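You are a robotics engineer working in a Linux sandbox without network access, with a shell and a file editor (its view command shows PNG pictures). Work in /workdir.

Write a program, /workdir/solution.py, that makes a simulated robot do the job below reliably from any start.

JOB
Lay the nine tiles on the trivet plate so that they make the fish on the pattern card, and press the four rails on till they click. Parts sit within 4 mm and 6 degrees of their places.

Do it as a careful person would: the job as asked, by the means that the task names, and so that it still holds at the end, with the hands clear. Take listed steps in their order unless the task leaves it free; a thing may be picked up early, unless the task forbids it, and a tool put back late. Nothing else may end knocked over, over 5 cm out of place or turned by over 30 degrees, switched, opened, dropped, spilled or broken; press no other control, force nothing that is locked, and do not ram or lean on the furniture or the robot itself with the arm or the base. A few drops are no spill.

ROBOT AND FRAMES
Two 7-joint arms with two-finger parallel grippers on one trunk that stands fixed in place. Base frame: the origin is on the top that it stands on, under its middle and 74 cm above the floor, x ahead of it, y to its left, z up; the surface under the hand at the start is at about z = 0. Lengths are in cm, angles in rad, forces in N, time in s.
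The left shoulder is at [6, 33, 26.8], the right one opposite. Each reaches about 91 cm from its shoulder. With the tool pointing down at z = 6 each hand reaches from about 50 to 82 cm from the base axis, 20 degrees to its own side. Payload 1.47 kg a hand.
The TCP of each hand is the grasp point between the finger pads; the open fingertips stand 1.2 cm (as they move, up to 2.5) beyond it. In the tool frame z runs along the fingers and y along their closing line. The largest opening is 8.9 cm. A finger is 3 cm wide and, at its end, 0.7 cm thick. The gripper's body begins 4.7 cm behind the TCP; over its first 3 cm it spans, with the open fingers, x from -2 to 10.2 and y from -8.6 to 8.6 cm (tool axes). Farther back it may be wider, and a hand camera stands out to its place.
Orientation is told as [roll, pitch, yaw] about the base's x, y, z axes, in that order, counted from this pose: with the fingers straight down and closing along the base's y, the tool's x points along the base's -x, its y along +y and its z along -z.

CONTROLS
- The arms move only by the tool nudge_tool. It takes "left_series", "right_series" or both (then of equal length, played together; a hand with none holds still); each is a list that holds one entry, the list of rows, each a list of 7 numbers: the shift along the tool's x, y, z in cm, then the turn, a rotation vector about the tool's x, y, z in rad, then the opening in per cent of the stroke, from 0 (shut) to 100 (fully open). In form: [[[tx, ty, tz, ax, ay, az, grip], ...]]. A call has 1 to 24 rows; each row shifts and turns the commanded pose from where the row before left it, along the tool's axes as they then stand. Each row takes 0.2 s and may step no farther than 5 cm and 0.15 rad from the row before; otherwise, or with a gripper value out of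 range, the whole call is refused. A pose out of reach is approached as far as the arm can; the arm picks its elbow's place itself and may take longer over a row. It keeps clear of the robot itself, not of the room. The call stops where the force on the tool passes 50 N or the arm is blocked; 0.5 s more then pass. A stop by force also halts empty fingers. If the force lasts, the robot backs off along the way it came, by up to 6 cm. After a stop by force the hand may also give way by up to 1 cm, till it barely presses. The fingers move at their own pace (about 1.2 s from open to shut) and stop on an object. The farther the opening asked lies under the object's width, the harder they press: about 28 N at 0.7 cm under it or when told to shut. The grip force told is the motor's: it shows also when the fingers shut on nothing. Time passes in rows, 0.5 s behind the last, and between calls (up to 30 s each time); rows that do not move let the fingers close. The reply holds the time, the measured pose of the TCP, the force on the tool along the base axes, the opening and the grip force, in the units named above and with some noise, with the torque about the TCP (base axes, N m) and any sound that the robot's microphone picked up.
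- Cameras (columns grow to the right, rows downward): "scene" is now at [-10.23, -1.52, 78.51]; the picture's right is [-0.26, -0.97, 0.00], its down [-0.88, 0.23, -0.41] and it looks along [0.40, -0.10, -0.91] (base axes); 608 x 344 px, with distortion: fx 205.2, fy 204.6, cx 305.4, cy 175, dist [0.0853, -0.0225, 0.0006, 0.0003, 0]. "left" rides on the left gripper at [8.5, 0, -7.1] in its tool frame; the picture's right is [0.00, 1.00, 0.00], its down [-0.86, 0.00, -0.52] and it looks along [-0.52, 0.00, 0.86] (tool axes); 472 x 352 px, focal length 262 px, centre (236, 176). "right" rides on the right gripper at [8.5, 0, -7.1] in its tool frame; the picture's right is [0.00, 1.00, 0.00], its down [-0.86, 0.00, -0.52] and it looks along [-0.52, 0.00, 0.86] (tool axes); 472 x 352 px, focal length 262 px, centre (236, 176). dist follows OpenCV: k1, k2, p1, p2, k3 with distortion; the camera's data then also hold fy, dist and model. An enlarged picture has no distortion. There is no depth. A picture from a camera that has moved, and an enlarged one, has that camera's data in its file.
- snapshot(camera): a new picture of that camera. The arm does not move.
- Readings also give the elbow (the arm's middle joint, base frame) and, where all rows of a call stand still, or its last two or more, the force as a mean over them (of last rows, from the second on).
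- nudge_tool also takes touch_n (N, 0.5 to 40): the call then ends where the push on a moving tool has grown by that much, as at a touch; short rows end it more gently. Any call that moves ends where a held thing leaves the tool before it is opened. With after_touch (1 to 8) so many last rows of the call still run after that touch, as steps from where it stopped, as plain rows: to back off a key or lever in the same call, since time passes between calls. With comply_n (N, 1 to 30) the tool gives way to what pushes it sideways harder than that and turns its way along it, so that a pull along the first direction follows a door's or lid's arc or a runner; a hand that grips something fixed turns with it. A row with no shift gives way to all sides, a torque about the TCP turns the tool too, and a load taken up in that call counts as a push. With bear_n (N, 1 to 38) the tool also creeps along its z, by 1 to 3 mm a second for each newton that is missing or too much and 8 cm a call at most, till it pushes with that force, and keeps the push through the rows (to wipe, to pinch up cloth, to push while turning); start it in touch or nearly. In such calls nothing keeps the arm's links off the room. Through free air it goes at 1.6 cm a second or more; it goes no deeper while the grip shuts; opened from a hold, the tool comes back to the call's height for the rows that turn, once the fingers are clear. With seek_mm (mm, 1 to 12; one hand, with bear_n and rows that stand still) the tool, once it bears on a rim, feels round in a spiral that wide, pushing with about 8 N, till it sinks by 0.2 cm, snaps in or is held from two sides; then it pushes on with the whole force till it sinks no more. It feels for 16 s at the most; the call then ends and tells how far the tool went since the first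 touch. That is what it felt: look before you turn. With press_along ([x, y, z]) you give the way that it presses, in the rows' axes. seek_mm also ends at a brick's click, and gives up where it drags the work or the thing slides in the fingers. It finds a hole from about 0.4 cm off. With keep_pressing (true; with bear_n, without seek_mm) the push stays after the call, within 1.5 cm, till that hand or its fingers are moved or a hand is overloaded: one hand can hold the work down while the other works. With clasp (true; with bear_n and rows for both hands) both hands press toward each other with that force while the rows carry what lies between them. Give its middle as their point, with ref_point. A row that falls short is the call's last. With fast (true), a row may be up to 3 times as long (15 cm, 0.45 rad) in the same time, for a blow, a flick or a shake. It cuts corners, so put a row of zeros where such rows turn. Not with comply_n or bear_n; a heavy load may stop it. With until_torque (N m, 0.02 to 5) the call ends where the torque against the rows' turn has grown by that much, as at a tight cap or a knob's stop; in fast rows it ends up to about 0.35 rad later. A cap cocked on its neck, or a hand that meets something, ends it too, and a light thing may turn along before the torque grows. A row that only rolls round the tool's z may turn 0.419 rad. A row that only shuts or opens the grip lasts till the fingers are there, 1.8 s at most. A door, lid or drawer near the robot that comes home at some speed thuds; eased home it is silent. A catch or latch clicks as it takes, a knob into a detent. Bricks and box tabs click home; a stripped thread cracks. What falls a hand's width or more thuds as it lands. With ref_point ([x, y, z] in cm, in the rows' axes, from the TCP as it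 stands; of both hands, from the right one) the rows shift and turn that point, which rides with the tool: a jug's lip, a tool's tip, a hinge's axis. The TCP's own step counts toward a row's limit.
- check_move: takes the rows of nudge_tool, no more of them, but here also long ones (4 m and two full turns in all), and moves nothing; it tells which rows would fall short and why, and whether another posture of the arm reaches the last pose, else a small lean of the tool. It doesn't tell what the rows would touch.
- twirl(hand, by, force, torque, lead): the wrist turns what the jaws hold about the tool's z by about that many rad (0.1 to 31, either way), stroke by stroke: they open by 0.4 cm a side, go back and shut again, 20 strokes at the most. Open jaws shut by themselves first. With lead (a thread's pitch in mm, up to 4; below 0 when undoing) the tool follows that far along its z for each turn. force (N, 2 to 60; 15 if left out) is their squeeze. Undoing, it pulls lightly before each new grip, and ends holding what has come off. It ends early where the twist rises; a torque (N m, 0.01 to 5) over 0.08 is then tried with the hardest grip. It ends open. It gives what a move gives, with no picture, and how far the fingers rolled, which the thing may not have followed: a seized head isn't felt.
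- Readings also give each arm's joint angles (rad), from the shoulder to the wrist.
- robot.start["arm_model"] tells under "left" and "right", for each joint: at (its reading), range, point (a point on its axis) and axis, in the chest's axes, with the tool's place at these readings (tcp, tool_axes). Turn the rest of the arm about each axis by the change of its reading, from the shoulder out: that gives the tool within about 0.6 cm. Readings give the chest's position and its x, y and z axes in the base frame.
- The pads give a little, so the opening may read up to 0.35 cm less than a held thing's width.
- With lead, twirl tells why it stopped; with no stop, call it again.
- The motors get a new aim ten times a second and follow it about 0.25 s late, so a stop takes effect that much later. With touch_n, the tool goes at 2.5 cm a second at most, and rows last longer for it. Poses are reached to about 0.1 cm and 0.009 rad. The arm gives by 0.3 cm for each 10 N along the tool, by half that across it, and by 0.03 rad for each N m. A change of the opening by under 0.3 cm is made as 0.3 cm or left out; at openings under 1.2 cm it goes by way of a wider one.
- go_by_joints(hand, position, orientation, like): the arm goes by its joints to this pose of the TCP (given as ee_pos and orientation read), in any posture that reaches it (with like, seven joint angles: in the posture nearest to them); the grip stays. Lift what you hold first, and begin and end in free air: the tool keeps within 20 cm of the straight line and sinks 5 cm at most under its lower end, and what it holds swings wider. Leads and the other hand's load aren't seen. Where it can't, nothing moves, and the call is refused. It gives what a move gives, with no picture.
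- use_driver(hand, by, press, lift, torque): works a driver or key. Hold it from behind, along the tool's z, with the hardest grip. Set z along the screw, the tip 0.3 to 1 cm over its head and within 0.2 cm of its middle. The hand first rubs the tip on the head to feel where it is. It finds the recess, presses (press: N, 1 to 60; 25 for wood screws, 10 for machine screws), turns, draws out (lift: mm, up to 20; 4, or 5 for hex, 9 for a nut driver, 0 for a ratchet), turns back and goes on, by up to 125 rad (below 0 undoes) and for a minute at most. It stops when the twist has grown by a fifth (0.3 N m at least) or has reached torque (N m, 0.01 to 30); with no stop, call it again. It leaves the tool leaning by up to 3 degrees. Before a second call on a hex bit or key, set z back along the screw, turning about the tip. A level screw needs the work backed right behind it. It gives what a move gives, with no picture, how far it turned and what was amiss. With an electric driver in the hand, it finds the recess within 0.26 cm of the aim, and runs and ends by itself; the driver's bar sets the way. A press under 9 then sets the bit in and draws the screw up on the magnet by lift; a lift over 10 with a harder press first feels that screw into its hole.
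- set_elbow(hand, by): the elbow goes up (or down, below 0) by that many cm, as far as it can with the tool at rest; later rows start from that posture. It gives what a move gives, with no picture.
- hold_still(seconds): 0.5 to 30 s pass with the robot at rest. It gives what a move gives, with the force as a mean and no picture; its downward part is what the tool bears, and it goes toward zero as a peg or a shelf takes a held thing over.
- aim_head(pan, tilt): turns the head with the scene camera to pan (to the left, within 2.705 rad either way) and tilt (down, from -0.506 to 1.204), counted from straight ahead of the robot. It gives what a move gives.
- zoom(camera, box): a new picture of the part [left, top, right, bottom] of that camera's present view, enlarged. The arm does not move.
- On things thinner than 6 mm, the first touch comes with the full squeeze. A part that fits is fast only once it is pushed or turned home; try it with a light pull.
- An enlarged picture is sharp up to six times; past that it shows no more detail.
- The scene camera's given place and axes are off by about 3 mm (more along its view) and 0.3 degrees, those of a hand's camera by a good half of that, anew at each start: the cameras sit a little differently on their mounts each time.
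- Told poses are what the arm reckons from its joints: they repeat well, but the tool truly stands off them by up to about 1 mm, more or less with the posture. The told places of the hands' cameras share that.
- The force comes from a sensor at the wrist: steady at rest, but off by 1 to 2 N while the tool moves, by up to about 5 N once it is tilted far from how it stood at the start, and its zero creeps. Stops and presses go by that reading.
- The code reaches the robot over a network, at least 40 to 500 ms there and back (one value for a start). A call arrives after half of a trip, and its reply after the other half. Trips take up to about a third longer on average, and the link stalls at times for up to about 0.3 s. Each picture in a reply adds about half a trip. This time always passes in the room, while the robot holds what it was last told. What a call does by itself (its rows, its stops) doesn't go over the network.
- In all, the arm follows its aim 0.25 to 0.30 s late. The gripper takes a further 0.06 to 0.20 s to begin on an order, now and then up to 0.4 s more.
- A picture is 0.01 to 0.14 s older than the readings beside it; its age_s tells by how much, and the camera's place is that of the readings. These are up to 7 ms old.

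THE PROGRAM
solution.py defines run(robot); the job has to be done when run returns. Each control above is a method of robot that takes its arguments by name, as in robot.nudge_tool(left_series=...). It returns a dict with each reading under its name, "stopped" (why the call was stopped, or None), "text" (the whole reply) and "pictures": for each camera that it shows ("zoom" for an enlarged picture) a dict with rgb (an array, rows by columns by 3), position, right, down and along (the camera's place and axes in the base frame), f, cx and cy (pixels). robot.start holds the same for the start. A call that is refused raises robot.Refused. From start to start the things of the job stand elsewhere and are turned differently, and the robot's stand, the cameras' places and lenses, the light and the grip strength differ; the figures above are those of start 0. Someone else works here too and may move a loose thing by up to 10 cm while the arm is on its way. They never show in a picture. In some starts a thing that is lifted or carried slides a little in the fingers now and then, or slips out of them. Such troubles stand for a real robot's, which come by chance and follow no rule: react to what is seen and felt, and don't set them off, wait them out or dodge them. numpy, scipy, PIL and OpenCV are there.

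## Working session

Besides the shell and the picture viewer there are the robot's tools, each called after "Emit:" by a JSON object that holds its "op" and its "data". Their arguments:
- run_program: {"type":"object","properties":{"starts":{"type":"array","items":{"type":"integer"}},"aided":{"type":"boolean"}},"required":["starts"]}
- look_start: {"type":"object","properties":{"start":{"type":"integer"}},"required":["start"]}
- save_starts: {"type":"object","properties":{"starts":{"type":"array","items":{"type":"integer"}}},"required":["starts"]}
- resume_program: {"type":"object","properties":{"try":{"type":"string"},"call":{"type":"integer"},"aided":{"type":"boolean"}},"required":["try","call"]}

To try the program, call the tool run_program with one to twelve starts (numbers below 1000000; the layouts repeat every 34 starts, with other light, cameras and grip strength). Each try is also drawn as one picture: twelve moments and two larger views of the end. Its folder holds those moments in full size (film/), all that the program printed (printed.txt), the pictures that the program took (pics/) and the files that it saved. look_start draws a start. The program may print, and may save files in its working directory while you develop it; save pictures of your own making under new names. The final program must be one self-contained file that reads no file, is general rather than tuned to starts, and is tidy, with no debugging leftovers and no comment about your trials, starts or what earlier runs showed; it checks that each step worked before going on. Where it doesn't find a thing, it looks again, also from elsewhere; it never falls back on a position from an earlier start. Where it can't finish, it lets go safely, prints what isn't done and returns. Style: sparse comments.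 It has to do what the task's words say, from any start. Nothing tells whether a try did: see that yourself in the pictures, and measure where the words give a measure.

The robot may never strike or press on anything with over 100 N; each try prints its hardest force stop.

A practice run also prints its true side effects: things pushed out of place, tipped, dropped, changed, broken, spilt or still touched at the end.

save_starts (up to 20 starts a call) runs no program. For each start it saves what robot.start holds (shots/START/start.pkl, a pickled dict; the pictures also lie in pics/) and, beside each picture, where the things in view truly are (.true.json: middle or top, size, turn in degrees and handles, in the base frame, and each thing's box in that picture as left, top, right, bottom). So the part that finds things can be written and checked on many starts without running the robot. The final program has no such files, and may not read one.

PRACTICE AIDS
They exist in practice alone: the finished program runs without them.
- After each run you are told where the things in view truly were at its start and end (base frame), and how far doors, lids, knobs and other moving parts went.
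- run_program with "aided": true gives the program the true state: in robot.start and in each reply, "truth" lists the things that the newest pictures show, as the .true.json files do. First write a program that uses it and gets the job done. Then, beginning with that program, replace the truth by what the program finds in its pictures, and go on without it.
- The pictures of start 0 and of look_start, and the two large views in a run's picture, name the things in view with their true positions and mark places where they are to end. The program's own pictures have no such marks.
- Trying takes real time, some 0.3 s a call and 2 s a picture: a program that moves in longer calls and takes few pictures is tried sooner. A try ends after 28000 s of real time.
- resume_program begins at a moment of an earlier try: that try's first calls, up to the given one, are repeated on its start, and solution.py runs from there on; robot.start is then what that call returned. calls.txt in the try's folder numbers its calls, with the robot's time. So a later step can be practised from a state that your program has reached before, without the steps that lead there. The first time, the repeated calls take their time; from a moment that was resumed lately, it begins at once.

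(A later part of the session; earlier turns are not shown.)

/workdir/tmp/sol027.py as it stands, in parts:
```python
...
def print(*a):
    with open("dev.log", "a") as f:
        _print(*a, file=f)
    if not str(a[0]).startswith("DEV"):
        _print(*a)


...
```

Emit:
{"op": "run_program", "data": {"starts": [84,85,86,87,88,89,90,91,92,94,96,97]}}

```text
start 84: the program ran to its end; ended at 793 s after 398 calls; force stops 0; side effects: none; picture: runs/030_start84/film.png
truly, at the start (base frame, cm): trivet plate middle [38.9, 24.0, 1.0], turned -93.0 degrees; sgraffito tile middle [28.6, -15.1, 0.6], turned 89.0 degrees; sgraffito tile middle [16.7, 23.8, 0.6], turned -125.0 degrees; sgraffito tile middle [56.1, -9.7, 0.6], turned -23.0 degrees; sgraffito tile middle [21.3, 31.7, 0.6], turned 101.0 degrees; sgraffito tile middle [30.3, -2.9, 0.6], turned -108.0 degrees; sgraffito tile middle [18.1, 3.9, 0.6], turned -38.0 degrees; sgraffito tile middle [32.2, 49.1, 0.6], turned -84.0 degrees; long rail middle [39.2, 49.0, 0.6], turned 82.0 degrees; short rail middle [48.0, 48.0, 0.6], turned 155.0 degrees; long rail middle [40.2, -9.9, 0.6], turned -72.0 degrees; short rail middle [49.6, -0.4, 0.6], turned 3.0 degrees; pattern card middle [65.3, 17.3, 13.3], turned -89.0 degrees
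truly, at the end (base frame, cm): trivet plate middle [38.9, 24.0, 1.0], turned -93.0 degrees; sgraffito tile middle [42.4, 28.9, 1.5], turned -93.0 degrees; sgraffito tile middle [42.0, 23.9, 1.5], turned -93.0 degrees; sgraffito tile middle [41.9, 18.9, 1.5], turned -93.0 degrees; sgraffito tile middle [37.4, 29.2, 1.5], turned -93.0 degrees; sgraffito tile middle [37.0, 24.2, 1.5], turned -93.0 degrees; sgraffito tile middle [37.0, 19.0, 1.5], turned -93.0 degrees; sgraffito tile middle [32.4, 29.5, 1.5], turned -93.0 degrees; sgraffito tile middle [32.1, 24.5, 1.5], turned -93.0 degrees; sgraffito tile middle [32.0, 19.4, 1.5], turned -93.0 degrees; long rail middle [28.4, 24.6, 1.5], turned 87.0 degrees; short rail middle [37.6, 32.8, 1.5], turned 87.0 degrees; long rail middle [45.9, 23.6, 1.5], turned -93.0 degrees; short rail middle [36.7, 15.4, 1.5], turned 87.0 degrees
The fish is laid and the four rails are pressed on.

start 85: the program ran to its end; ended at 769 s after 401 calls; force stops 0; side effects: none; picture: runs/030_start85/film.png
truly, at the start (base frame, cm): trivet plate middle [30.5, -9.2, 1.0], turned -137.0 degrees; sgraffito tile middle [15.9, -20.7, 0.6], turned 38.0 degrees; sgraffito tile middle [12.6, 3.4, 0.6], turned -109.0 degrees; sgraffito tile middle [25.4, -26.2, 0.6], turned -105.0 degrees; sgraffito tile middle [45.8, -29.4, 0.6], turned -73.0 degrees; sgraffito tile middle [2.2, -18.8, 0.6], turned 66.0 degrees; sgraffito tile middle [59.2, -35.2, 0.6], turned 124.0 degrees; sgraffito tile middle [48.3, -41.3, 0.6], turned -118.0 degrees; sgraffito tile middle [-4.6, 11.8, 0.6], turned -156.0 degrees; sgraffito tile middle [35.8, 7.5, 0.6], turned 32.0 degrees; long rail middle [18.2, 12.5, 0.6], turned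 -45.0 degrees; short rail middle [29.9, 25.6, 0.6], turned 111.0 degrees; long rail middle [34.8, -41.0, 0.6], turned -53.0 degrees; short rail middle [56.7, -20.2, 0.6], turned -139.0 degrees; pattern card middle [55.5, 10.5, 13.3], turned -45.0 degrees
truly, at the end (base frame, cm): trivet plate middle [30.5, -9.2, 1.0], turned -137.0 degrees; sgraffito tile middle [36.4, -8.1, 1.5], turned -136.0 degrees; sgraffito tile middle [32.7, -11.5, 1.5], turned -136.0 degrees; sgraffito tile middle [29.1, -15.0, 1.5], turned -136.0 degrees; sgraffito tile middle [33.0, -4.4, 1.5], turned -136.0 degrees; sgraffito tile middle [29.3, -7.9, 1.5], turned -136.0 degrees; sgraffito tile middle [25.7, -11.4, 1.5], turned -136.0 degrees; sgraffito tile middle [29.4, -0.8, 1.5], turned -137.0 degrees; sgraffito tile middle [25.8, -4.2, 1.5], turned -136.0 degrees; sgraffito tile middle [22.2, -7.7, 1.5], turned -136.0 degrees; long rail middle [23.3, -1.6, 1.5], turned 43.0 degrees; short rail middle [22.9, -13.9, 1.5], turned -137.0 degrees; long rail middle [35.3, -14.3, 1.5], turned 43.0 degrees; short rail middle [35.6, -1.9, 1.5], turned -137.0 degrees
Setback: the fingers did not get down round tile 5.
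Setback: the left arm does not keep to its way.
The fish is laid and the four rails are pressed on.

start 86: the program ran to its end; ended at 587 s after 333 calls; force stops 0; side effects: none; picture: runs/030_start86/film.png
truly, at the start (base frame, cm): trivet plate middle [42.4, 16.3, 1.0], turned -133.0 degrees; sgraffito tile middle [26.2, 29.0, 0.6], turned 50.0 degrees; sgraffito tile middle [51.3, 42.7, 0.6], turned 96.0 degrees; sgraffito tile middle [74.4, 51.8, 0.6], turned 152.0 degrees; sgraffito tile middle [23.0, -2.9, 0.6], turned -130.0 degrees; sgraffito tile middle [46.2, 61.2, 0.6], turned -66.0 degrees; sgraffito tile middle [40.7, 38.0, 0.6], turned -131.0 degrees; sgraffito tile middle [15.0, 23.3, 0.6], turned 146.0 degrees; sgraffito tile middle [55.7, 53.7, 0.6], turned -43.0 degrees; sgraffito tile middle [53.4, 33.1, 0.6], turned 130.0 degrees; long rail middle [66.7, 36.5, 0.6], turned -136.0 degrees; short rail middle [73.8, 28.6, 0.6], turned -106.0 degrees; long rail middle [27.1, 4.3, 0.6], turned 147.0 degrees; short rail middle [32.1, -17.7, 0.6], turned 11.0 degrees; pattern card middle [60.0, -3.4, 13.3], turned -135.0 degrees
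truly, at the end (base frame, cm): trivet plate middle [42.4, 16.3, 1.0], turned -133.0 degrees; sgraffito tile middle [48.2, 17.8, 1.5], turned -133.0 degrees; sgraffito tile middle [44.6, 14.3, 1.5], turned -133.0 degrees; sgraffito tile middle [41.3, 10.4, 1.5], turned -133.0 degrees; sgraffito tile middle [44.5, 21.3, 1.5], turned -134.0 degrees; sgraffito tile middle [40.9, 17.7, 1.5], turned -133.0 degrees; sgraffito tile middle [37.7, 13.8, 1.5], turned -133.0 degrees; sgraffito tile middle [40.9, 24.7, 1.5], turned -133.0 degrees; sgraffito tile middle [37.3, 21.2, 1.5], turned -133.0 degrees; sgraffito tile middle [34.0, 17.3, 1.5], turned -133.0 degrees; long rail middle [47.4, 11.6, 1.5], turned -133.0 degrees; short rail middle [47.1, 23.9, 1.5], turned -133.0 degrees; long rail middle [34.7, 23.6, 1.5], turned -133.0 degrees; short rail middle [35.1, 11.2, 1.5], turned 47.0 degrees
The fish is laid and the four rails are pressed on.

start 87: the program ran to its end; ended at 720 s after 420 calls; force stops 0; side effects: none; picture: runs/030_start87/film.png
truly, at the start (base frame, cm): trivet plate middle [40.4, -20.1, 1.0], turned 100.0 degrees; sgraffito tile middle [29.2, -41.5, 0.6], turned -152.0 degrees; sgraffito tile middle [19.1, -6.3, 0.6], turned -157.0 degrees; sgraffito tile middle [39.0, 20.6, 0.6], turned 83.0 degrees; sgraffito tile middle [32.9, -55.4, 0.6], turned 7.0 degrees; sgraffito tile middle [21.9, 7.9, 0.6], turned 19.0 degrees; sgraffito tile middle [17.6, -29.1, 0.6], turned -155.0 degrees; sgraffito tile middle [23.2, -50.8, 0.6], turned 128.0 degrees; sgraffito tile middle [12.7, 19.7, 0.6], turned 154.0 degrees; sgraffito tile middle [48.0, -0.6, 0.6], turned -30.0 degrees; long rail middle [34.5, 2.5, 0.6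], turned -65.0 degrees; short rail middle [56.9, 9.5, 0.6], turned 106.0 degrees; long rail middle [40.1, -43.2, 0.6], turned -90.0 degrees; short rail middle [53.0, -49.0, 0.6], turned 97.0 degrees; pattern card middle [64.9, -20.0, 13.3], turned -90.0 degrees
truly, at the end (base frame, cm): trivet plate middle [40.4, -20.1, 1.0], turned 100.0 degrees; sgraffito tile middle [38.2, -25.6, 1.5], turned 100.0 degrees; sgraffito tile middle [37.4, -20.7, 1.5], turned 100.0 degrees; sgraffito tile middle [36.4, -15.8, 1.5], turned 100.0 degrees; sgraffito tile middle [43.2, -24.8, 1.5], turned 100.0 degrees; sgraffito tile middle [42.4, -19.8, 1.5], turned 100.0 degrees; sgraffito tile middle [41.3, -14.8, 1.5], turned 100.0 degrees; sgraffito tile middle [48.1, -23.9, 1.5], turned 99.0 degrees; sgraffito tile middle [47.3, -18.9, 1.5], turned 100.0 degrees; sgraffito tile middle [46.3, -14.0, 1.5], turned 100.0 degrees; long rail middle [50.8, -18.3, 1.5], turned -80.0 degrees; short rail middle [40.7, -11.2, 1.5], turned 100.0 degrees; long rail middle [33.6, -21.3, 1.5], turned -80.0 degrees; short rail middle [43.7, -28.4, 1.5], turned 99.0 degrees
Setback: tile 2 is not in the fingers.
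Setback: tile 6 is not in the fingers.
Setback: tile 9 is not in the fingers.
Setback: a long rail is not in the fingers.
The fish is laid and the four rails are pressed on.

start 88: the program ran to its end; ended at 904 s after 534 calls; force stops 0; side effects: none; picture: runs/030_start88/film.png
truly, at the start (base frame, cm): trivet plate middle [37.2, -18.0, 1.0], turned -49.0 degrees; sgraffito tile middle [30.5, -40.9, 0.6], turned -101.0 degrees; sgraffito tile middle [26.5, -2.1, 0.6], turned 114.0 degrees; sgraffito tile middle [15.1, -5.9, 0.6], turned -119.0 degrees; sgraffito tile middle [75.3, -21.8, 0.6], turned 5.0 degrees; sgraffito tile middle [4.6, -9.8, 0.6], turned 133.0 degrees; sgraffito tile middle [53.1, -54.4, 0.6], turned 9.0 degrees; sgraffito tile middle [50.1, -27.6, 0.6], turned -159.0 degrees; sgraffito tile middle [5.9, 11.1, 0.6], turned 142.0 degrees; sgraffito tile middle [19.0, 9.0, 0.6], turned -6.0 degrees; long rail middle [17.4, -28.2, 0.6], turned -63.0 degrees; short rail middle [35.7, 8.0, 0.6], turned -143.0 degrees; long rail middle [54.2, -43.7, 0.6], turned -33.0 degrees; short rail middle [66.5, -28.7, 0.6], turned 17.0 degrees; pattern card middle [59.9, 5.1, 13.3], turned -44.0 degrees
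truly, at the end (base frame, cm): trivet plate middle [37.2, -18.0, 1.0], turned -49.0 degrees; sgraffito tile middle [36.3, -12.1, 1.5], turned -49.0 degrees; sgraffito tile middle [39.5, -16.0, 1.5], turned -49.0 degrees; sgraffito tile middle [42.8, -19.7, 1.5], turned -49.0 degrees; sgraffito tile middle [32.5, -15.5, 1.5], turned -50.0 degrees; sgraffito tile middle [35.8, -19.4, 1.5], turned -49.0 degrees; sgraffito tile middle [39.1, -23.1, 1.5], turned -49.0 degrees; sgraffito tile middle [28.7, -18.7, 1.5], turned -50.0 degrees; sgraffito tile middle [32.0, -22.6, 1.5], turned -49.0 degrees; sgraffito tile middle [35.3, -26.4, 1.5], turned -48.0 degrees; long rail middle [29.3, -24.9, 1.5], turned -49.0 degrees; short rail middle [30.1, -12.6, 1.5], turned -49.0 degrees; long rail middle [42.4, -13.4, 1.5], turned -49.0 degrees; short rail middle [41.6, -25.8, 1.5], turned -49.0 degrees
Setback: tile 4 is not in the fingers.
Setback: a short rail is not where it was seen.
Setback: a long rail is not in the fingers.
Setback: the fingers did not get down round a long rail.
Setback: the fingers did not get down round a long rail.
The fish is laid and the four rails are pressed on.

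start 89: the program ran to its end; ended at 625 s after 367 calls; force stops 0; side effects: none; picture: runs/030_start89/film.png
truly, at the start (base frame, cm): trivet plate middle [36.5, -20.2, 1.0], turned -98.0 degrees; sgraffito tile middle [14.2, -3.9, 0.6], turned 101.0 degrees; sgraffito tile middle [16.3, -16.1, 0.6], turned 166.0 degrees; sgraffito tile middle [28.7, -53.5, 0.6], turned 147.0 degrees; sgraffito tile middle [32.6, 17.0, 0.6], turned 85.0 degrees; sgraffito tile middle [16.9, -24.7, 0.6], turned 23.0 degrees; sgraffito tile middle [28.0, -37.6, 0.6], turned -120.0 degrees; sgraffito tile middle [30.1, 3.8, 0.6], turned -124.0 degrees; sgraffito tile middle [15.0, 14.1, 0.6], turned 176.0 degrees; long rail middle [40.0, 20.6, 0.6], turned -96.0 degrees; short rail middle [47.2, 8.3, 0.6], turned -10.0 degrees; long rail middle [40.6, -44.7, 0.6], turned -95.0 degrees; short rail middle [46.6, -49.0, 0.6], turned 3.0 degrees; pattern card middle [65.0, -23.8, 13.3], turned -89.0 degrees
truly, at the end (base frame, cm): trivet plate middle [36.5, -20.2, 1.0], turned -98.0 degrees; sgraffito tile middle [40.5, -15.6, 1.5], turned -97.0 degrees; sgraffito tile middle [39.8, -20.6, 1.5], turned -98.0 degrees; sgraffito tile middle [39.1, -25.6, 1.5], turned -98.0 degrees; sgraffito tile middle [35.5, -15.0, 1.5], turned -98.0 degrees; sgraffito tile middle [34.8, -20.0, 1.5], turned -98.0 degrees; sgraffito tile middle [34.1, -24.9, 1.5], turned -98.0 degrees; sgraffito tile middle [30.5, -14.3, 1.5], turned -98.0 degrees; sgraffito tile middle [29.8, -19.3, 1.5], turned -98.0 degrees; sgraffito tile middle [29.1, -24.3, 1.5], turned -97.0 degrees; long rail middle [43.4, -21.1, 1.5], turned -98.0 degrees; short rail middle [35.9, -11.3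, 1.5], turned -98.0 degrees; long rail middle [26.1, -18.8, 1.5], turned -98.0 degrees; short rail middle [33.6, -28.6, 1.5], turned 82.0 degrees
Setback: tile 2 is not in the fingers.
The fish is laid and the four rails are pressed on.

start 90: the program ran to its end; ended at 903 s after 419 calls; force stops 0; side effects: none; picture: runs/030_start90/film.png
truly, at the start (base frame, cm): trivet plate middle [39.2, 13.8, 1.0], turned -130.0 degrees; sgraffito tile middle [32.5, -19.7, 0.6], turned -135.0 degrees; sgraffito tile middle [44.6, 31.5, 0.6], turned 139.0 degrees; sgraffito tile middle [55.8, 42.0, 0.6], turned -162.0 degrees; sgraffito tile middle [19.3, -0.8, 0.6], turned -54.0 degrees; sgraffito tile middle [57.5, 61.5, 0.6], turned 128.0 degrees; sgraffito tile middle [25.3, 29.8, 0.6], turned 3.0 degrees; sgraffito tile middle [9.7, 20.1, 0.6], turned 79.0 degrees; sgraffito tile middle [31.6, 50.2, 0.6], turned -30.0 degrees; sgraffito tile middle [64.1, 51.7, 0.6], turned 65.0 degrees; long rail middle [60.3, 34.3, 0.6], turned 41.0 degrees; short rail middle [64.3, 25.7, 0.6], turned -76.0 degrees; long rail middle [23.7, -7.3, 0.6], turned -135.0 degrees; short rail middle [23.4, -16.5, 0.6], turned -46.0 degrees; pattern card middle [60.0, -3.4, 13.3], turned -135.0 degrees
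truly, at the end (base frame, cm): trivet plate middle [39.2, 13.8, 1.0], turned -130.0 degrees; sgraffito tile middle [44.9, 15.7, 1.5], turned -129.0 degrees; sgraffito tile middle [41.7, 11.9, 1.5], turned -129.0 degrees; sgraffito tile middle [38.5, 8.0, 1.5], turned -129.0 degrees; sgraffito tile middle [41.1, 19.0, 1.5], turned -129.0 degrees; sgraffito tile middle [37.9, 15.1, 1.5], turned -129.0 degrees; sgraffito tile middle [34.7, 11.2, 1.5], turned -129.0 degrees; sgraffito tile middle [37.2, 22.1, 1.5], turned -130.0 degrees; sgraffito tile middle [34.0, 18.2, 1.5], turned -129.0 degrees; sgraffito tile middle [30.8, 14.3, 1.5], turned -129.0 degrees; long rail middle [44.6, 9.4, 1.5], turned 50.0 degrees; short rail middle [43.4, 21.7, 1.5], turned -130.0 degrees; long rail middle [31.1, 20.5, 1.5], turned -130.0 degrees; short rail middle [32.3, 8.2, 1.5], turned -129.0 degrees
Setback: tile 5 is not in the fingers.
Setback: a short rail is not in the fingers.
The fish is laid and the four rails are pressed on.

start 91: the program ran to its end; ended at 833 s after 429 calls; force stops 0; side effects: none; picture: runs/030_start91/film.png
truly, at the start (base frame, cm): trivet plate middle [36.2, -13.9, 1.0], turned -89.0 degrees; sgraffito tile middle [31.1, -31.0, 0.6], turned -161.0 degrees; sgraffito tile middle [32.0, 7.4, 0.6], turned 49.0 degrees; sgraffito tile middle [31.5, 31.1, 0.6], turned -3.0 degrees; sgraffito tile middle [10.6, -19.0, 0.6], turned 39.0 degrees; sgraffito tile middle [14.4, -4.3, 0.6], turned 83.0 degrees; sgraffito tile middle [43.3, -31.4, 0.6], turned -76.0 degrees; sgraffito tile middle [17.9, 15.4, 0.6], turned 50.0 degrees; sgraffito tile middle [22.1, 0.9, 0.6], turned -171.0 degrees; long rail middle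 [41.3, 9.4, 0.6], turned -89.0 degrees; short rail middle [46.2, 14.2, 0.6], turned 4.0 degrees; long rail middle [18.5, -41.7, 0.6], turned -82.0 degrees; short rail middle [60.7, -41.0, 0.6], turned -61.0 degrees; pattern card middle [65.3, -9.8, 13.3], turned -90.0 degrees
truly, at the end (base frame, cm): trivet plate middle [36.2, -13.9, 1.0], turned -89.0 degrees; sgraffito tile middle [39.4, -8.8, 1.5], turned -89.0 degrees; sgraffito tile middle [39.4, -13.8, 1.5], turned -89.0 degrees; sgraffito tile middle [39.6, -18.8, 1.5], turned -89.0 degrees; sgraffito tile middle [34.3, -8.8, 1.5], turned -89.0 degrees; sgraffito tile middle [34.4, -13.9, 1.5], turned -89.0 degrees; sgraffito tile middle [34.6, -18.9, 1.5], turned -89.0 degrees; sgraffito tile middle [29.3, -9.0, 1.5], turned -89.0 degrees; sgraffito tile middle [29.4, -14.0, 1.5], turned -89.0 degrees; sgraffito tile middle [29.6, -19.0, 1.5], turned -89.0 degrees; long rail middle [25.7, -14.2, 1.5], turned -89.0 degrees; short rail middle [34.3, -5.2, 1.5], turned 91.0 degrees; long rail middle [43.2, -13.8, 1.5], turned -89.0 degrees; short rail middle [34.6, -22.7, 1.5], turned 91.0 degrees
The fish is laid and the four rails are pressed on.

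start 92: the program ran to its end; ended at 791 s after 457 calls; force stops 0; side effects: none; picture: runs/030_start92/film.png
truly, at the start (base frame, cm): trivet plate middle [42.5, -13.3, 1.0], turned 175.0 degrees; sgraffito tile middle [26.8, -34.2, 0.6], turned 5.0 degrees; sgraffito tile middle [23.4, -5.1, 0.6], turned -18.0 degrees; sgraffito tile middle [39.1, 31.2, 0.6], turned 104.0 degrees; sgraffito tile middle [25.7, -48.7, 0.6], turned -7.0 degrees; sgraffito tile middle [14.9, -11.0, 0.6], turned 88.0 degrees; sgraffito tile middle [34.3, 5.4, 0.6], turned 50.0 degrees; sgraffito tile middle [26.1, -20.3, 0.6], turned 179.0 degrees; sgraffito tile middle [27.9, 16.1, 0.6], turned 18.0 degrees; sgraffito tile middle [18.7, 15.3, 0.6], turned 105.0 degrees; long rail middle [43.6, 12.1, 0.6], turned -80.0 degrees; short rail middle [56.3, 18.0, 0.6], turned -81.0 degrees; long rail middle [39.3, -45.0, 0.6], turned -66.0 degrees; short rail middle [55.6, -38.4, 0.6], turned 155.0 degrees; pattern card middle [64.5, -7.9, 13.3], turned -90.0 degrees
truly, at the end (base frame, cm): trivet plate middle [42.5, -13.3, 1.0], turned 175.0 degrees; sgraffito tile middle [47.2, -16.8, 1.5], turned 175.0 degrees; sgraffito tile middle [42.3, -16.3, 1.5], turned 175.0 degrees; sgraffito tile middle [37.2, -16.1, 1.5], turned 175.0 degrees; sgraffito tile middle [47.7, -11.8, 1.5], turned 175.0 degrees; sgraffito tile middle [42.7, -11.3, 1.5], turned 175.0 degrees; sgraffito tile middle [37.7, -11.1, 1.5], turned 174.0 degrees; sgraffito tile middle [48.2, -6.8, 1.5], turned 175.0 degrees; sgraffito tile middle [43.2, -6.3, 1.5], turned 175.0 degrees; sgraffito tile middle [38.2, -6.0, 1.5], turned 175.0 degrees; long rail middle [43.5, -2.8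, 1.5], turned -5.0 degrees; short rail middle [33.9, -10.7, 1.5], turned -5.0 degrees; long rail middle [41.8, -20.2, 1.5], turned -5.0 degrees; short rail middle [51.4, -12.3, 1.5], turned 175.0 degrees
Setback: the fingers did not get down round tile 5.
Setback: there is no room to push tile 7.
Setback: there is no room to push tile 7.
Setback: there is no room to push tile 7.
Setback: there is no room to push tile 7.
Setback: there is no room to push tile 7.
Setback: there is no room to push tile 7.
Setback: a short rail is not where it was seen.
The fish is laid and the four rails are pressed on.

start 94: the program ran to its end; ended at 944 s after 478 calls; force stops 0; side effects: none; picture: runs/030_start94/film.png
truly, at the start (base frame, cm): trivet plate middle [34.0, -15.7, 1.0], turned -85.0 degrees; sgraffito tile middle [36.7, 7.7, 0.6], turned -113.0 degrees; sgraffito tile middle [17.2, 11.7, 0.6], turned -91.0 degrees; sgraffito tile middle [34.1, -49.8, 0.6], turned -129.0 degrees; sgraffito tile middle [16.8, -20.1, 0.6], turned 168.0 degrees; sgraffito tile middle [46.8, -36.0, 0.6], turned 55.0 degrees; sgraffito tile middle [8.5, -12.8, 0.6], turned -40.0 degrees; sgraffito tile middle [32.4, 17.4, 0.6], turned 46.0 degrees; long rail middle [42.8, 15.3, 0.6], turned -92.0 degrees; short rail middle [58.8, 15.5, 0.6], turned 5.0 degrees; long rail middle [45.7, -55.1, 0.6], turned 66.0 degrees; short rail middle [31.2, -37.0, 0.6], turned 43.0 degrees; pattern card middle [66.2, -15.6, 13.3], turned -91.0 degrees
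truly, at the end (base frame, cm): trivet plate middle [34.0, -15.7, 1.0], turned -85.0 degrees; sgraffito tile middle [36.8, -10.3, 1.5], turned -84.0 degrees; sgraffito tile middle [37.2, -15.4, 1.5], turned -84.0 degrees; sgraffito tile middle [37.7, -20.4, 1.5], turned -84.0 degrees; sgraffito tile middle [31.8, -10.8, 1.5], turned -84.0 degrees; sgraffito tile middle [32.3, -15.8, 1.5], turned -84.0 degrees; sgraffito tile middle [32.7, -20.8, 1.5], turned -84.0 degrees; sgraffito tile middle [26.8, -11.3, 1.5], turned -85.0 degrees; sgraffito tile middle [27.3, -16.3, 1.5], turned -84.0 degrees; sgraffito tile middle [27.7, -21.3, 1.5], turned -84.0 degrees; long rail middle [23.5, -16.7, 1.5], turned -85.0 degrees; short rail middle [33.0, -24.6, 1.5], turned -85.0 degrees; long rail middle [40.9, -15.1, 1.5], turned 95.0 degrees; short rail middle [31.4, -7.2, 1.5], turned 95.0 degrees
The fish is laid and the four rails are pressed on.

start 96: the program ran to its end; ended at 739 s after 412 calls; force stops 0; side effects: none; picture: runs/030_start96/film.png
truly, at the start (base frame, cm): trivet plate middle [31.7, -15.5, 1.0], turned -90.0 degrees; sgraffito tile middle [18.8, -38.5, 0.6], turned -112.0 degrees; sgraffito tile middle [26.6, 6.0, 0.6], turned -55.0 degrees; sgraffito tile middle [27.4, 16.5, 0.6], turned -94.0 degrees; sgraffito tile middle [12.7, -11.9, 0.6], turned 3.0 degrees; sgraffito tile middle [27.1, -30.0, 0.6], turned -179.0 degrees; sgraffito tile middle [16.1, 5.8, 0.6], turned 151.0 degrees; sgraffito tile middle [41.4, 5.2, 0.6], turned 108.0 degrees; long rail middle [52.1, 13.5, 0.6], turned 4.0 degrees; short rail middle [37.8, 30.5, 0.6], turned 134.0 degrees; long rail middle [35.9, -40.7, 0.6], turned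 -87.0 degrees; short rail middle [48.4, -48.7, 0.6], turned 155.0 degrees; pattern card middle [57.2, -15.3, 13.3], turned -93.0 degrees
truly, at the end (base frame, cm): trivet plate middle [31.7, -15.5, 1.0], turned -90.0 degrees; sgraffito tile middle [35.0, -10.5, 1.5], turned -90.0 degrees; sgraffito tile middle [34.9, -15.5, 1.5], turned -90.0 degrees; sgraffito tile middle [34.9, -20.5, 1.5], turned -90.0 degrees; sgraffito tile middle [29.9, -10.4, 1.5], turned -90.0 degrees; sgraffito tile middle [29.9, -15.5, 1.5], turned -90.0 degrees; sgraffito tile middle [29.9, -20.5, 1.5], turned -90.0 degrees; sgraffito tile middle [24.9, -10.4, 1.5], turned -90.0 degrees; sgraffito tile middle [24.9, -15.4, 1.5], turned -90.0 degrees; sgraffito tile middle [24.8, -20.5, 1.5], turned -90.0 degrees; long rail middle [38.6, -15.5, 1.5], turned 90.0 degrees; short rail middle [29.9, -6.8, 1.5], turned 90.0 degrees; long rail middle [21.1, -15.5, 1.5], turned 90.0 degrees; short rail middle [29.8, -24.3, 1.5], turned -90.0 degrees
Setback: tile 8 is not in the fingers.
Setback: a long rail is not where it was seen.
The fish is laid and the four rails are pressed on.

start 97: the program ran to its end; ended at 775 s after 376 calls; force stops 0; side effects: none; picture: runs/030_start97/film.png
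truly, at the start (base frame, cm): trivet plate middle [39.7, -15.3, 1.0], turned 5.0 degrees; sgraffito tile middle [17.8, -45.8, 0.6], turned -3.0 degrees; sgraffito tile middle [53.9, 2.1, 0.6], turned 80.0 degrees; sgraffito tile middle [39.5, 5.8, 0.6], turned -70.0 degrees; sgraffito tile middle [35.6, -52.0, 0.6], turned -68.0 degrees; sgraffito tile middle [12.7, -14.0, 0.6], turned 143.0 degrees; sgraffito tile middle [12.6, -23.7, 0.6], turned -95.0 degrees; sgraffito tile middle [26.9, -37.9, 0.6], turned 82.0 degrees; sgraffito tile middle [36.2, 15.1, 0.6], turned 113.0 degrees; sgraffito tile middle [13.0, 20.3, 0.6], turned -133.0 degrees; long rail middle [21.5, 4.2, 0.6], turned 16.0 degrees; short rail middle [51.7, 16.2, 0.6], turned -26.0 degrees; long rail middle [42.6, -52.7, 0.6], turned -93.0 degrees; short rail middle [48.5, -38.2, 0.6], turned 4.0 degrees; pattern card middle [62.6, -26.7, 13.3], turned -89.0 degrees
truly, at the end (base frame, cm): trivet plate middle [39.7, -15.3, 1.0], turned 5.0 degrees; sgraffito tile middle [34.5, -12.4, 1.5], turned 5.0 degrees; sgraffito tile middle [39.5, -12.2, 1.5], turned 5.0 degrees; sgraffito tile middle [44.5, -11.6, 1.5], turned 5.0 degrees; sgraffito tile middle [34.9, -17.6, 1.5], turned 3.0 degrees; sgraffito tile middle [39.9, -17.2, 1.5], turned 5.0 degrees; sgraffito tile middle [44.9, -16.6, 1.5], turned 5.0 degrees; sgraffito tile middle [35.2, -22.5, 1.5], turned 3.0 degrees; sgraffito tile middle [40.3, -22.2, 1.5], turned 5.0 degrees; sgraffito tile middle [45.3, -21.7, 1.5], turned 6.0 degrees; long rail middle [39.1, -8.3, 1.5], turned 5.0 degrees; short rail middle [48.6, -16.3, 1.5], turned 5.0 degrees; long rail middle [40.6, -25.8, 1.5], turned 5.0 degrees; short rail middle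 [31.1, -17.8, 1.5], turned 5.0 degrees
The fish is laid and the four rails are pressed on.
```

```bash
cd /workdir && cat dev/final_dev.py; ls runs/030_start92; cat runs/030_start92/printed.txt | head -20
```

```text
import sys,re,numpy as np
C=np.array([(x,y) for y in (1,0,-1) for x in (-1,0,1)],float)
for d in sys.argv[1:]:
    c=[l for l in open(d+'/dev.log') if l.startswith('DEV chart')][-1]
    v={int(m[1]):np.array(m[2].split(),float) for m in re.finditer(r' (\d):\[(.*?)\]',c)}
    if len(v)<9: continue
    a=np.array([v[i] for i in range(9)])
    print(d[5:],'max dev 5.0: %.1f  5.1: %.1f  turn %.1f'%(np.linalg.norm(a[:,:2]+0.4*C,axis=1).max(),np.linalg.norm(a[:,:2]-0.6*C,axis=1).max(),np.abs(a[:,2]).max()),'mean',a[:,:2].mean(0).round(1))
calls.txt
film
film.png
pics
printed.txt
solution.py
Setback: the fingers did not get down round tile 5.
Setback: there is no room to push tile 7.
Setback: there is no room to push tile 7.
Setback: there is no room to push tile 7.
Setback: there is no room to push tile 7.
Setback: there is no room to push tile 7.
Setback: there is no room to push tile 7.
Setback: a short rail is not where it was seen.
The fish is laid and the four rails are pressed on.
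```

View /workdir/runs/030_start92/film.png

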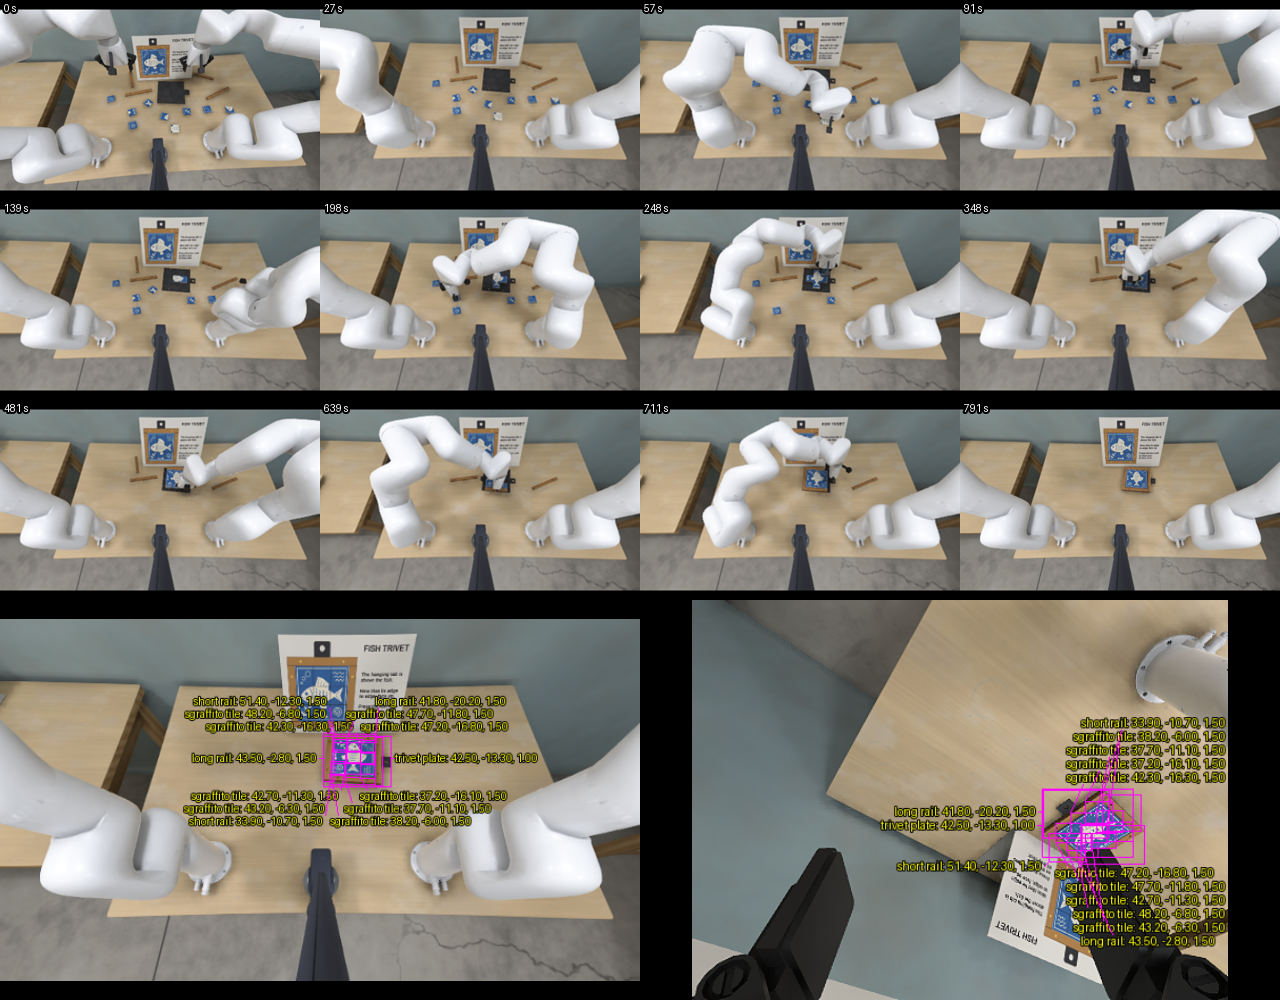

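```bash
cd /workdir && cat > dev/measure.py <<'EOF'
import sys,numpy as np
C=np.array([(x,y) for y in (1,0,-1) for x in (-1,0,1)],float)
def R(a): return np.array([[np.cos(a),-np.sin(a)],[np.sin(a),np.cos(a)]])
for l in open(sys.argv[1]):
    s,*v=l.split(); v=np.array(v,float).reshape(-1,3)
    a=np.radians(v[0,2]); c=v[0,:2]-R(a)@[0,1.8]
    loc=(v[1:,:2]-c)@R(a)
    t=np.linalg.norm(loc[:9]-5.1*C,axis=1).max()*10; t5=np.linalg.norm(loc[:9]-5.0*C,axis=1).max()*10
    turn=np.abs((v[1:10,2]-v[0,2]+180)%360-180).max()
    r=[np.linalg.norm(np.abs(p)-([0,8.75] if k%2==0 else [8.75,0]))*10 for k,p in enumerate(loc[9:])]
    print(s,'tiles max %.1f mm (pitch 5.0: %.1f), %d deg; rails max %.1f mm'%(t,t5,turn,max(r)))
EOF
cat > tmp/r030.txt <<'EOF'
84 38.9 24.0 -93 42.4 28.9 -93 42.0 23.9 -93 41.9 18.9 -93 37.4 29.2 -93 37.0 24.2 -93 37.0 19.0 -93 32.4 29.5 -93 32.1 24.5 -93 32.0 19.4 -93 28.4 24.6 87 37.6 32.8 87 45.9 23.6 -93 36.7 15.4 87
85 30.5 -9.2 -137 36.4 -8.1 -136 32.7 -11.5 -136 29.1 -15.0 -136 33.0 -4.4 -136 29.3 -7.9 -136 25.7 -11.4 -136 29.4 -0.8 -137 25.8 -4.2 -136 22.2 -7.7 -136 23.3 -1.6 43 22.9 -13.9 -137 35.3 -14.3 43 35.6 -1.9 -137
86 42.4 16.3 -133 48.2 17.8 -133 44.6 14.3 -133 41.3 10.4 -133 44.5 21.3 -134 40.9 17.7 -133 37.7 13.8 -133 40.9 24.7 -133 37.3 21.2 -133 34.0 17.3 -133 47.4 11.6 -133 47.1 23.9 -133 34.7 23.6 -133 35.1 11.2 47
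87 40.4 -20.1 100 38.2 -25.6 100 37.4 -20.7 100 36.4 -15.8 100 43.2 -24.8 100 42.4 -19.8 100 41.3 -14.8 100 48.1 -23.9 99 47.3 -18.9 100 46.3 -14.0 100 50.8 -18.3 -80 40.7 -11.2 100 33.6 -21.3 -80 43.7 -28.4 99
88 37.2 -18.0 -49 36.3 -12.1 -49 39.5 -16.0 -49 42.8 -19.7 -49 32.5 -15.5 -50 35.8 -19.4 -49 39.1 -23.1 -49 28.7 -18.7 -50 32.0 -22.6 -49 35.3 -26.4 -48 29.3 -24.9 -49 30.1 -12.6 -49 42.4 -13.4 -49 41.6 -25.8 -49
89 36.5 -20.2 -98 40.5 -15.6 -97 39.8 -20.6 -98 39.1 -25.6 -98 35.5 -15.0 -98 34.8 -20.0 -98 34.1 -24.9 -98 30.5 -14.3 -98 29.8 -19.3 -98 29.1 -24.3 -97 43.4 -21.1 -98 35.9 -11.3 -98 26.1 -18.8 -98 33.6 -28.6 82
90 39.2 13.8 -130 44.9 15.7 -129 41.7 11.9 -129 38.5 8.0 -129 41.1 19.0 -129 37.9 15.1 -129 34.7 11.2 -129 37.2 22.1 -130 34.0 18.2 -129 30.8 14.3 -129 44.6 9.4 50 43.4 21.7 -130 31.1 20.5 -130 32.3 8.2 -129
91 36.2 -13.9 -89 39.4 -8.8 -89 39.4 -13.8 -89 39.6 -18.8 -89 34.3 -8.8 -89 34.4 -13.9 -89 34.6 -18.9 -89 29.3 -9.0 -89 29.4 -14.0 -89 29.6 -19.0 -89 25.7 -14.2 -89 34.3 -5.2 91 43.2 -13.8 -89 34.6 -22.7 91
92 42.5 -13.3 175 47.2 -16.8 175 42.3 -16.3 175 37.2 -16.1 175 47.7 -11.8 175 42.7 -11.3 175 37.7 -11.1 174 48.2 -6.8 175 43.2 -6.3 175 38.2 -6.0 175 43.5 -2.8 -5 33.9 -10.7 -5 41.8 -20.2 -5 51.4 -12.3 175
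94 34.0 -15.7 -85 36.8 -10.3 -84 37.2 -15.4 -84 37.7 -20.4 -84 31.8 -10.8 -84 32.3 -15.8 -84 32.7 -20.8 -84 26.8 -11.3 -85 27.3 -16.3 -84 27.7 -21.3 -84 23.5 -16.7 -85 33.0 -24.6 -85 40.9 -15.1 95 31.4 -7.2 95
96 31.7 -15.5 -90 35.0 -10.5 -90 34.9 -15.5 -90 34.9 -20.5 -90 29.9 -10.4 -90 29.9 -15.5 -90 29.9 -20.5 -90 24.9 -10.4 -90 24.9 -15.4 -90 24.8 -20.5 -90 38.6 -15.5 90 29.9 -6.8 90 21.1 -15.5 90 29.8 -24.3 -90
97 39.7 -15.3 5 34.5 -12.4 5 39.5 -12.2 5 44.5 -11.6 5 34.9 -17.6 3 39.9 -17.2 5 44.9 -16.6 5 35.2 -22.5 3 40.3 -22.2 5 45.3 -21.7 6 39.1 -8.3 5 48.6 -16.3 5 40.6 -25.8 5 31.1 -17.8 5
EOF
python dev/measure.py tmp/r030.txt; head -c 1500 runs/030_start92/calls.txt; echo; for d in runs/030_*; do echo $d $(grep -ci "snap\b\|snaps\|click" $d/calls.txt) $(grep -ci thud $d/calls.txt); done
```

```text
84 tiles max 2.9 mm (pitch 5.0: 1.9), 0 deg; rails max 0.7 mm
85 tiles max 1.8 mm (pitch 5.0: 1.4), 1 deg; rails max 1.2 mm
86 tiles max 3.3 mm (pitch 5.0: 2.9), 1 deg; rails max 1.1 mm
87 tiles max 2.5 mm (pitch 5.0: 2.3), 1 deg; rails max 0.6 mm
88 tiles max 2.5 mm (pitch 5.0: 2.2), 1 deg; rails max 0.7 mm
89 tiles max 1.7 mm (pitch 5.0: 1.6), 1 deg; rails max 1.0 mm
90 tiles max 2.3 mm (pitch 5.0: 2.2), 1 deg; rails max 1.2 mm
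91 tiles max 2.4 mm (pitch 5.0: 1.3), 0 deg; rails max 1.3 mm
92 tiles max 3.0 mm (pitch 5.0: 2.5), 1 deg; rails max 1.0 mm
94 tiles max 1.7 mm (pitch 5.0: 1.5), 1 deg; rails max 0.8 mm
96 tiles max 1.4 mm (pitch 5.0: 1.0), 0 deg; rails max 1.1 mm
97 tiles max 2.1 mm (pitch 5.0: 1.6), 2 deg; rails max 0.8 mm
1 2.6 s nudge_tool
2 3.8 s aim_head
3 3.8 s snapshot
4 3.9 s zoom
5 6.9 s go_by_joints
6 9.9 s go_by_joints
7 12.9 s go_by_joints
8 15.9 s go_by_joints
9 17.0 s aim_head
10 17.1 s snapshot
11 17.2 s zoom
12 18.5 s aim_head
13 18.6 s snapshot
14 18.7 s zoom
15 20.6 s zoom
16 22.3 s zoom
17 23.4 s zoom
18 27.3 s go_by_joints
19 29.4 s go_by_joints
20 29.4 s snapshot
21 32.0 s go_by_joints
22 32.0 s snapshot
23 38.0 s go_by_joints
24 38.1 s snapshot
25 40.6 s go_by_joints
26 40.7 s snapshot
27 42.2 s nudge_tool
28 44.0 s go_by_joints
29 44.1 s snapshot
30 45.2 s nudge_tool
31 47.7 s nudge_tool
32 49.0 s nudge_tool
33 51.6 s go_by_joints
34 51.6 s snapshot
35 56.7 s go_by_joints
36 56.7 s snapshot
37 57.8 s nudge_tool
38 60.6 s nudge_tool
39 62.5 s nudge_tool
40 67.2 s nudge_tool
41 67.3 s snapshot
42 68.5 s nudge_tool
43 69.2 s nudge_tool
44 72.8 s nudge_tool
45 73.8 s nudge_tool
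46 74.6 s nudge_tool
47 75.7 s nudge_tool
48 76.9 s nudge_tool
49 78.2 s nudge_tool
50 79.3 s go_by_joints
51 79.3 s snapshot
52 82.7 s go_by_joints
53 84.8 s go_by_joints
54 86.4 s go_by_joints
55 88.2 s go_by_joints
56 88.2 s snapshot
57 90.7 s go_by_joints
58 90.7 s snapshot
59 93.4 s go_by_joints
60 93.4 s snapshot
61 99.4 s go_by_joints
62 99.4 s snapshot
63 100.9 s nudge_tool
64 104.3 s go_by_joints
65 104.4 s snapshot
66 105.5 s nudge_tool
67 108.5 s nudge_tool
68 110.4 s nudge_tool
69 115.7 s nudge_tool
70 118.1 s nudge_tool
71 118.2 s snapshot
72 119.5 s nudge_tool
73 122.8 s nudge_tool
74 124.
runs/030_start84 70 0
runs/030_start85 60 0
runs/030_start86 53 0
runs/030_start87 71 0
runs/030_start88 87 0
runs/030_start89 60 0
runs/030_start90 68 0
runs/030_start91 67 0
runs/030_start92 75 0
runs/030_start94 76 0
runs/030_start96 64 0
runs/030_start97 62 0
```

```bash
cd /workdir && python - <<'EOF'
import numpy as np
np.set_printoptions(precision=1,suppress=True,linewidth=200)
C=np.array([(x,y) for y in (1,0,-1) for x in (-1,0,1)],float)
def R(a): return np.array([[np.cos(a),-np.sin(a)],[np.sin(a),np.cos(a)]])
for l in open('tmp/r030.txt'):
    s,*v=l.split(); v=np.array(v,float).reshape(-1,3)
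    # frame from the four rails
    best=None
    a0=np.radians(v[0,2]); c=v[10:,:2].mean(0)
    loc=(v[10:,:2]-c)@R(a0)
    nom=np.where(np.abs(loc)>4,np.sign(loc)*8.75,0)
    a=a0+np.angle((loc@[1,1j])@(nom@[1,1j]).conj())
    d=((v[1:10,:2]-c)@R(a)-5.1*C)*10
    print(s,'max %.1f'%np.linalg.norm(d,axis=1).max(),'x',d[:,0],'y',d[:,1])
EOF
grep -v snapshot runs/030_start92/calls.txt | grep -iv "nudge_tool$\|go_by_joints$\|zoom$\|aim_head$" | head -20
```

```text
84 max 2.5 x [ 0.2 -0.6 -1.7 -0.1 -0.9  0.  -0.3 -1.2 -1.3] y [-1.2 -2.5 -0.7 -0.3 -1.6  1.3  0.6  0.4  2.1]
85 max 1.5 x [ 0.4 -0.3 -1.1 -0.3 -0.4 -1.1  1.2 -0.3 -1.1] y [-0.8 -1.5 -0.8 -0.  -0.   0.7  0.1  0.1  0.8]
86 max 2.9 x [ 0.4 -0.4 -0.4  0.4  0.3 -0.4  0.4 -0.4 -0.4] y [-0.8 -2.9 -0.1 -0.7 -2.1  1.4  0.8 -1.3  1.5]
87 max 2.3 x [ 0.7 -0.6 -1.6  0.  -0.3 -0.2  0.5  0.1 -0.9] y [-1.6 -2.2 -0.7 -1.3 -2.   0.3 -0.1 -0.8  0.6]
88 max 2.6 x [ 0.7  0.1 -1.3  1.3  1.4 -0.1  0.4  0.4 -0.2] y [-1.  -2.6 -2.1 -1.  -1.9 -1.4  0.3 -0.5 -0.7]
89 max 1.5 x [ 0.3 -0.2 -0.7  0.9  0.4 -1.1  0.6  0.1 -0.4] y [ 0.3 -0.1 -0.4  0.9  0.6  0.1  1.4  1.1  0.7]
90 max 2.3 x [ 0.4 -0.9 -1.4 -0.9 -1.5 -2.  -0.1 -0.7 -1.2] y [-1.3 -1.9 -1.8 -0.6 -0.6 -0.5  0.6  0.6  0.7]
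91 max 2.3 x [ 0.3 -0.8 -1.7 -0.8 -0.8 -1.7  0.2 -0.8 -1.7] y [-0.5 -1.5 -0.5 -0.5 -0.5  0.5  0.5  0.5  1.5]
92 max 3.1 x [ 0.7 -1.  -1.1  0.4 -0.3 -1.3  0.2 -0.6 -1.5] y [-2.5 -2.9 -0.1 -1.8 -2.   0.7 -1.  -1.3  0.4]
94 max 1.9 x [-0.6 -0.4 -1.2 -0.2 -0.9 -1.7  0.2 -0.5 -1.3] y [-0.1 -0.8 -0.4  0.7  1.1  0.5  1.4  1.8  1.2]
96 max 1.9 x [ 0.6 -0.4 -1.4 -0.3 -0.3 -1.3 -0.1 -1.1 -1.1] y [ 0.4 -0.5 -0.4  0.4  0.5  0.6  1.4  1.5  0.6]
97 max 2.5 x [ 1.7  0.7 -0.   1.2  0.4 -0.3  0.   0.1 -0.7] y [-0.1 -2.4 -0.7 -1.3 -1.5  0.2  0.7 -0.7  0. ]
```

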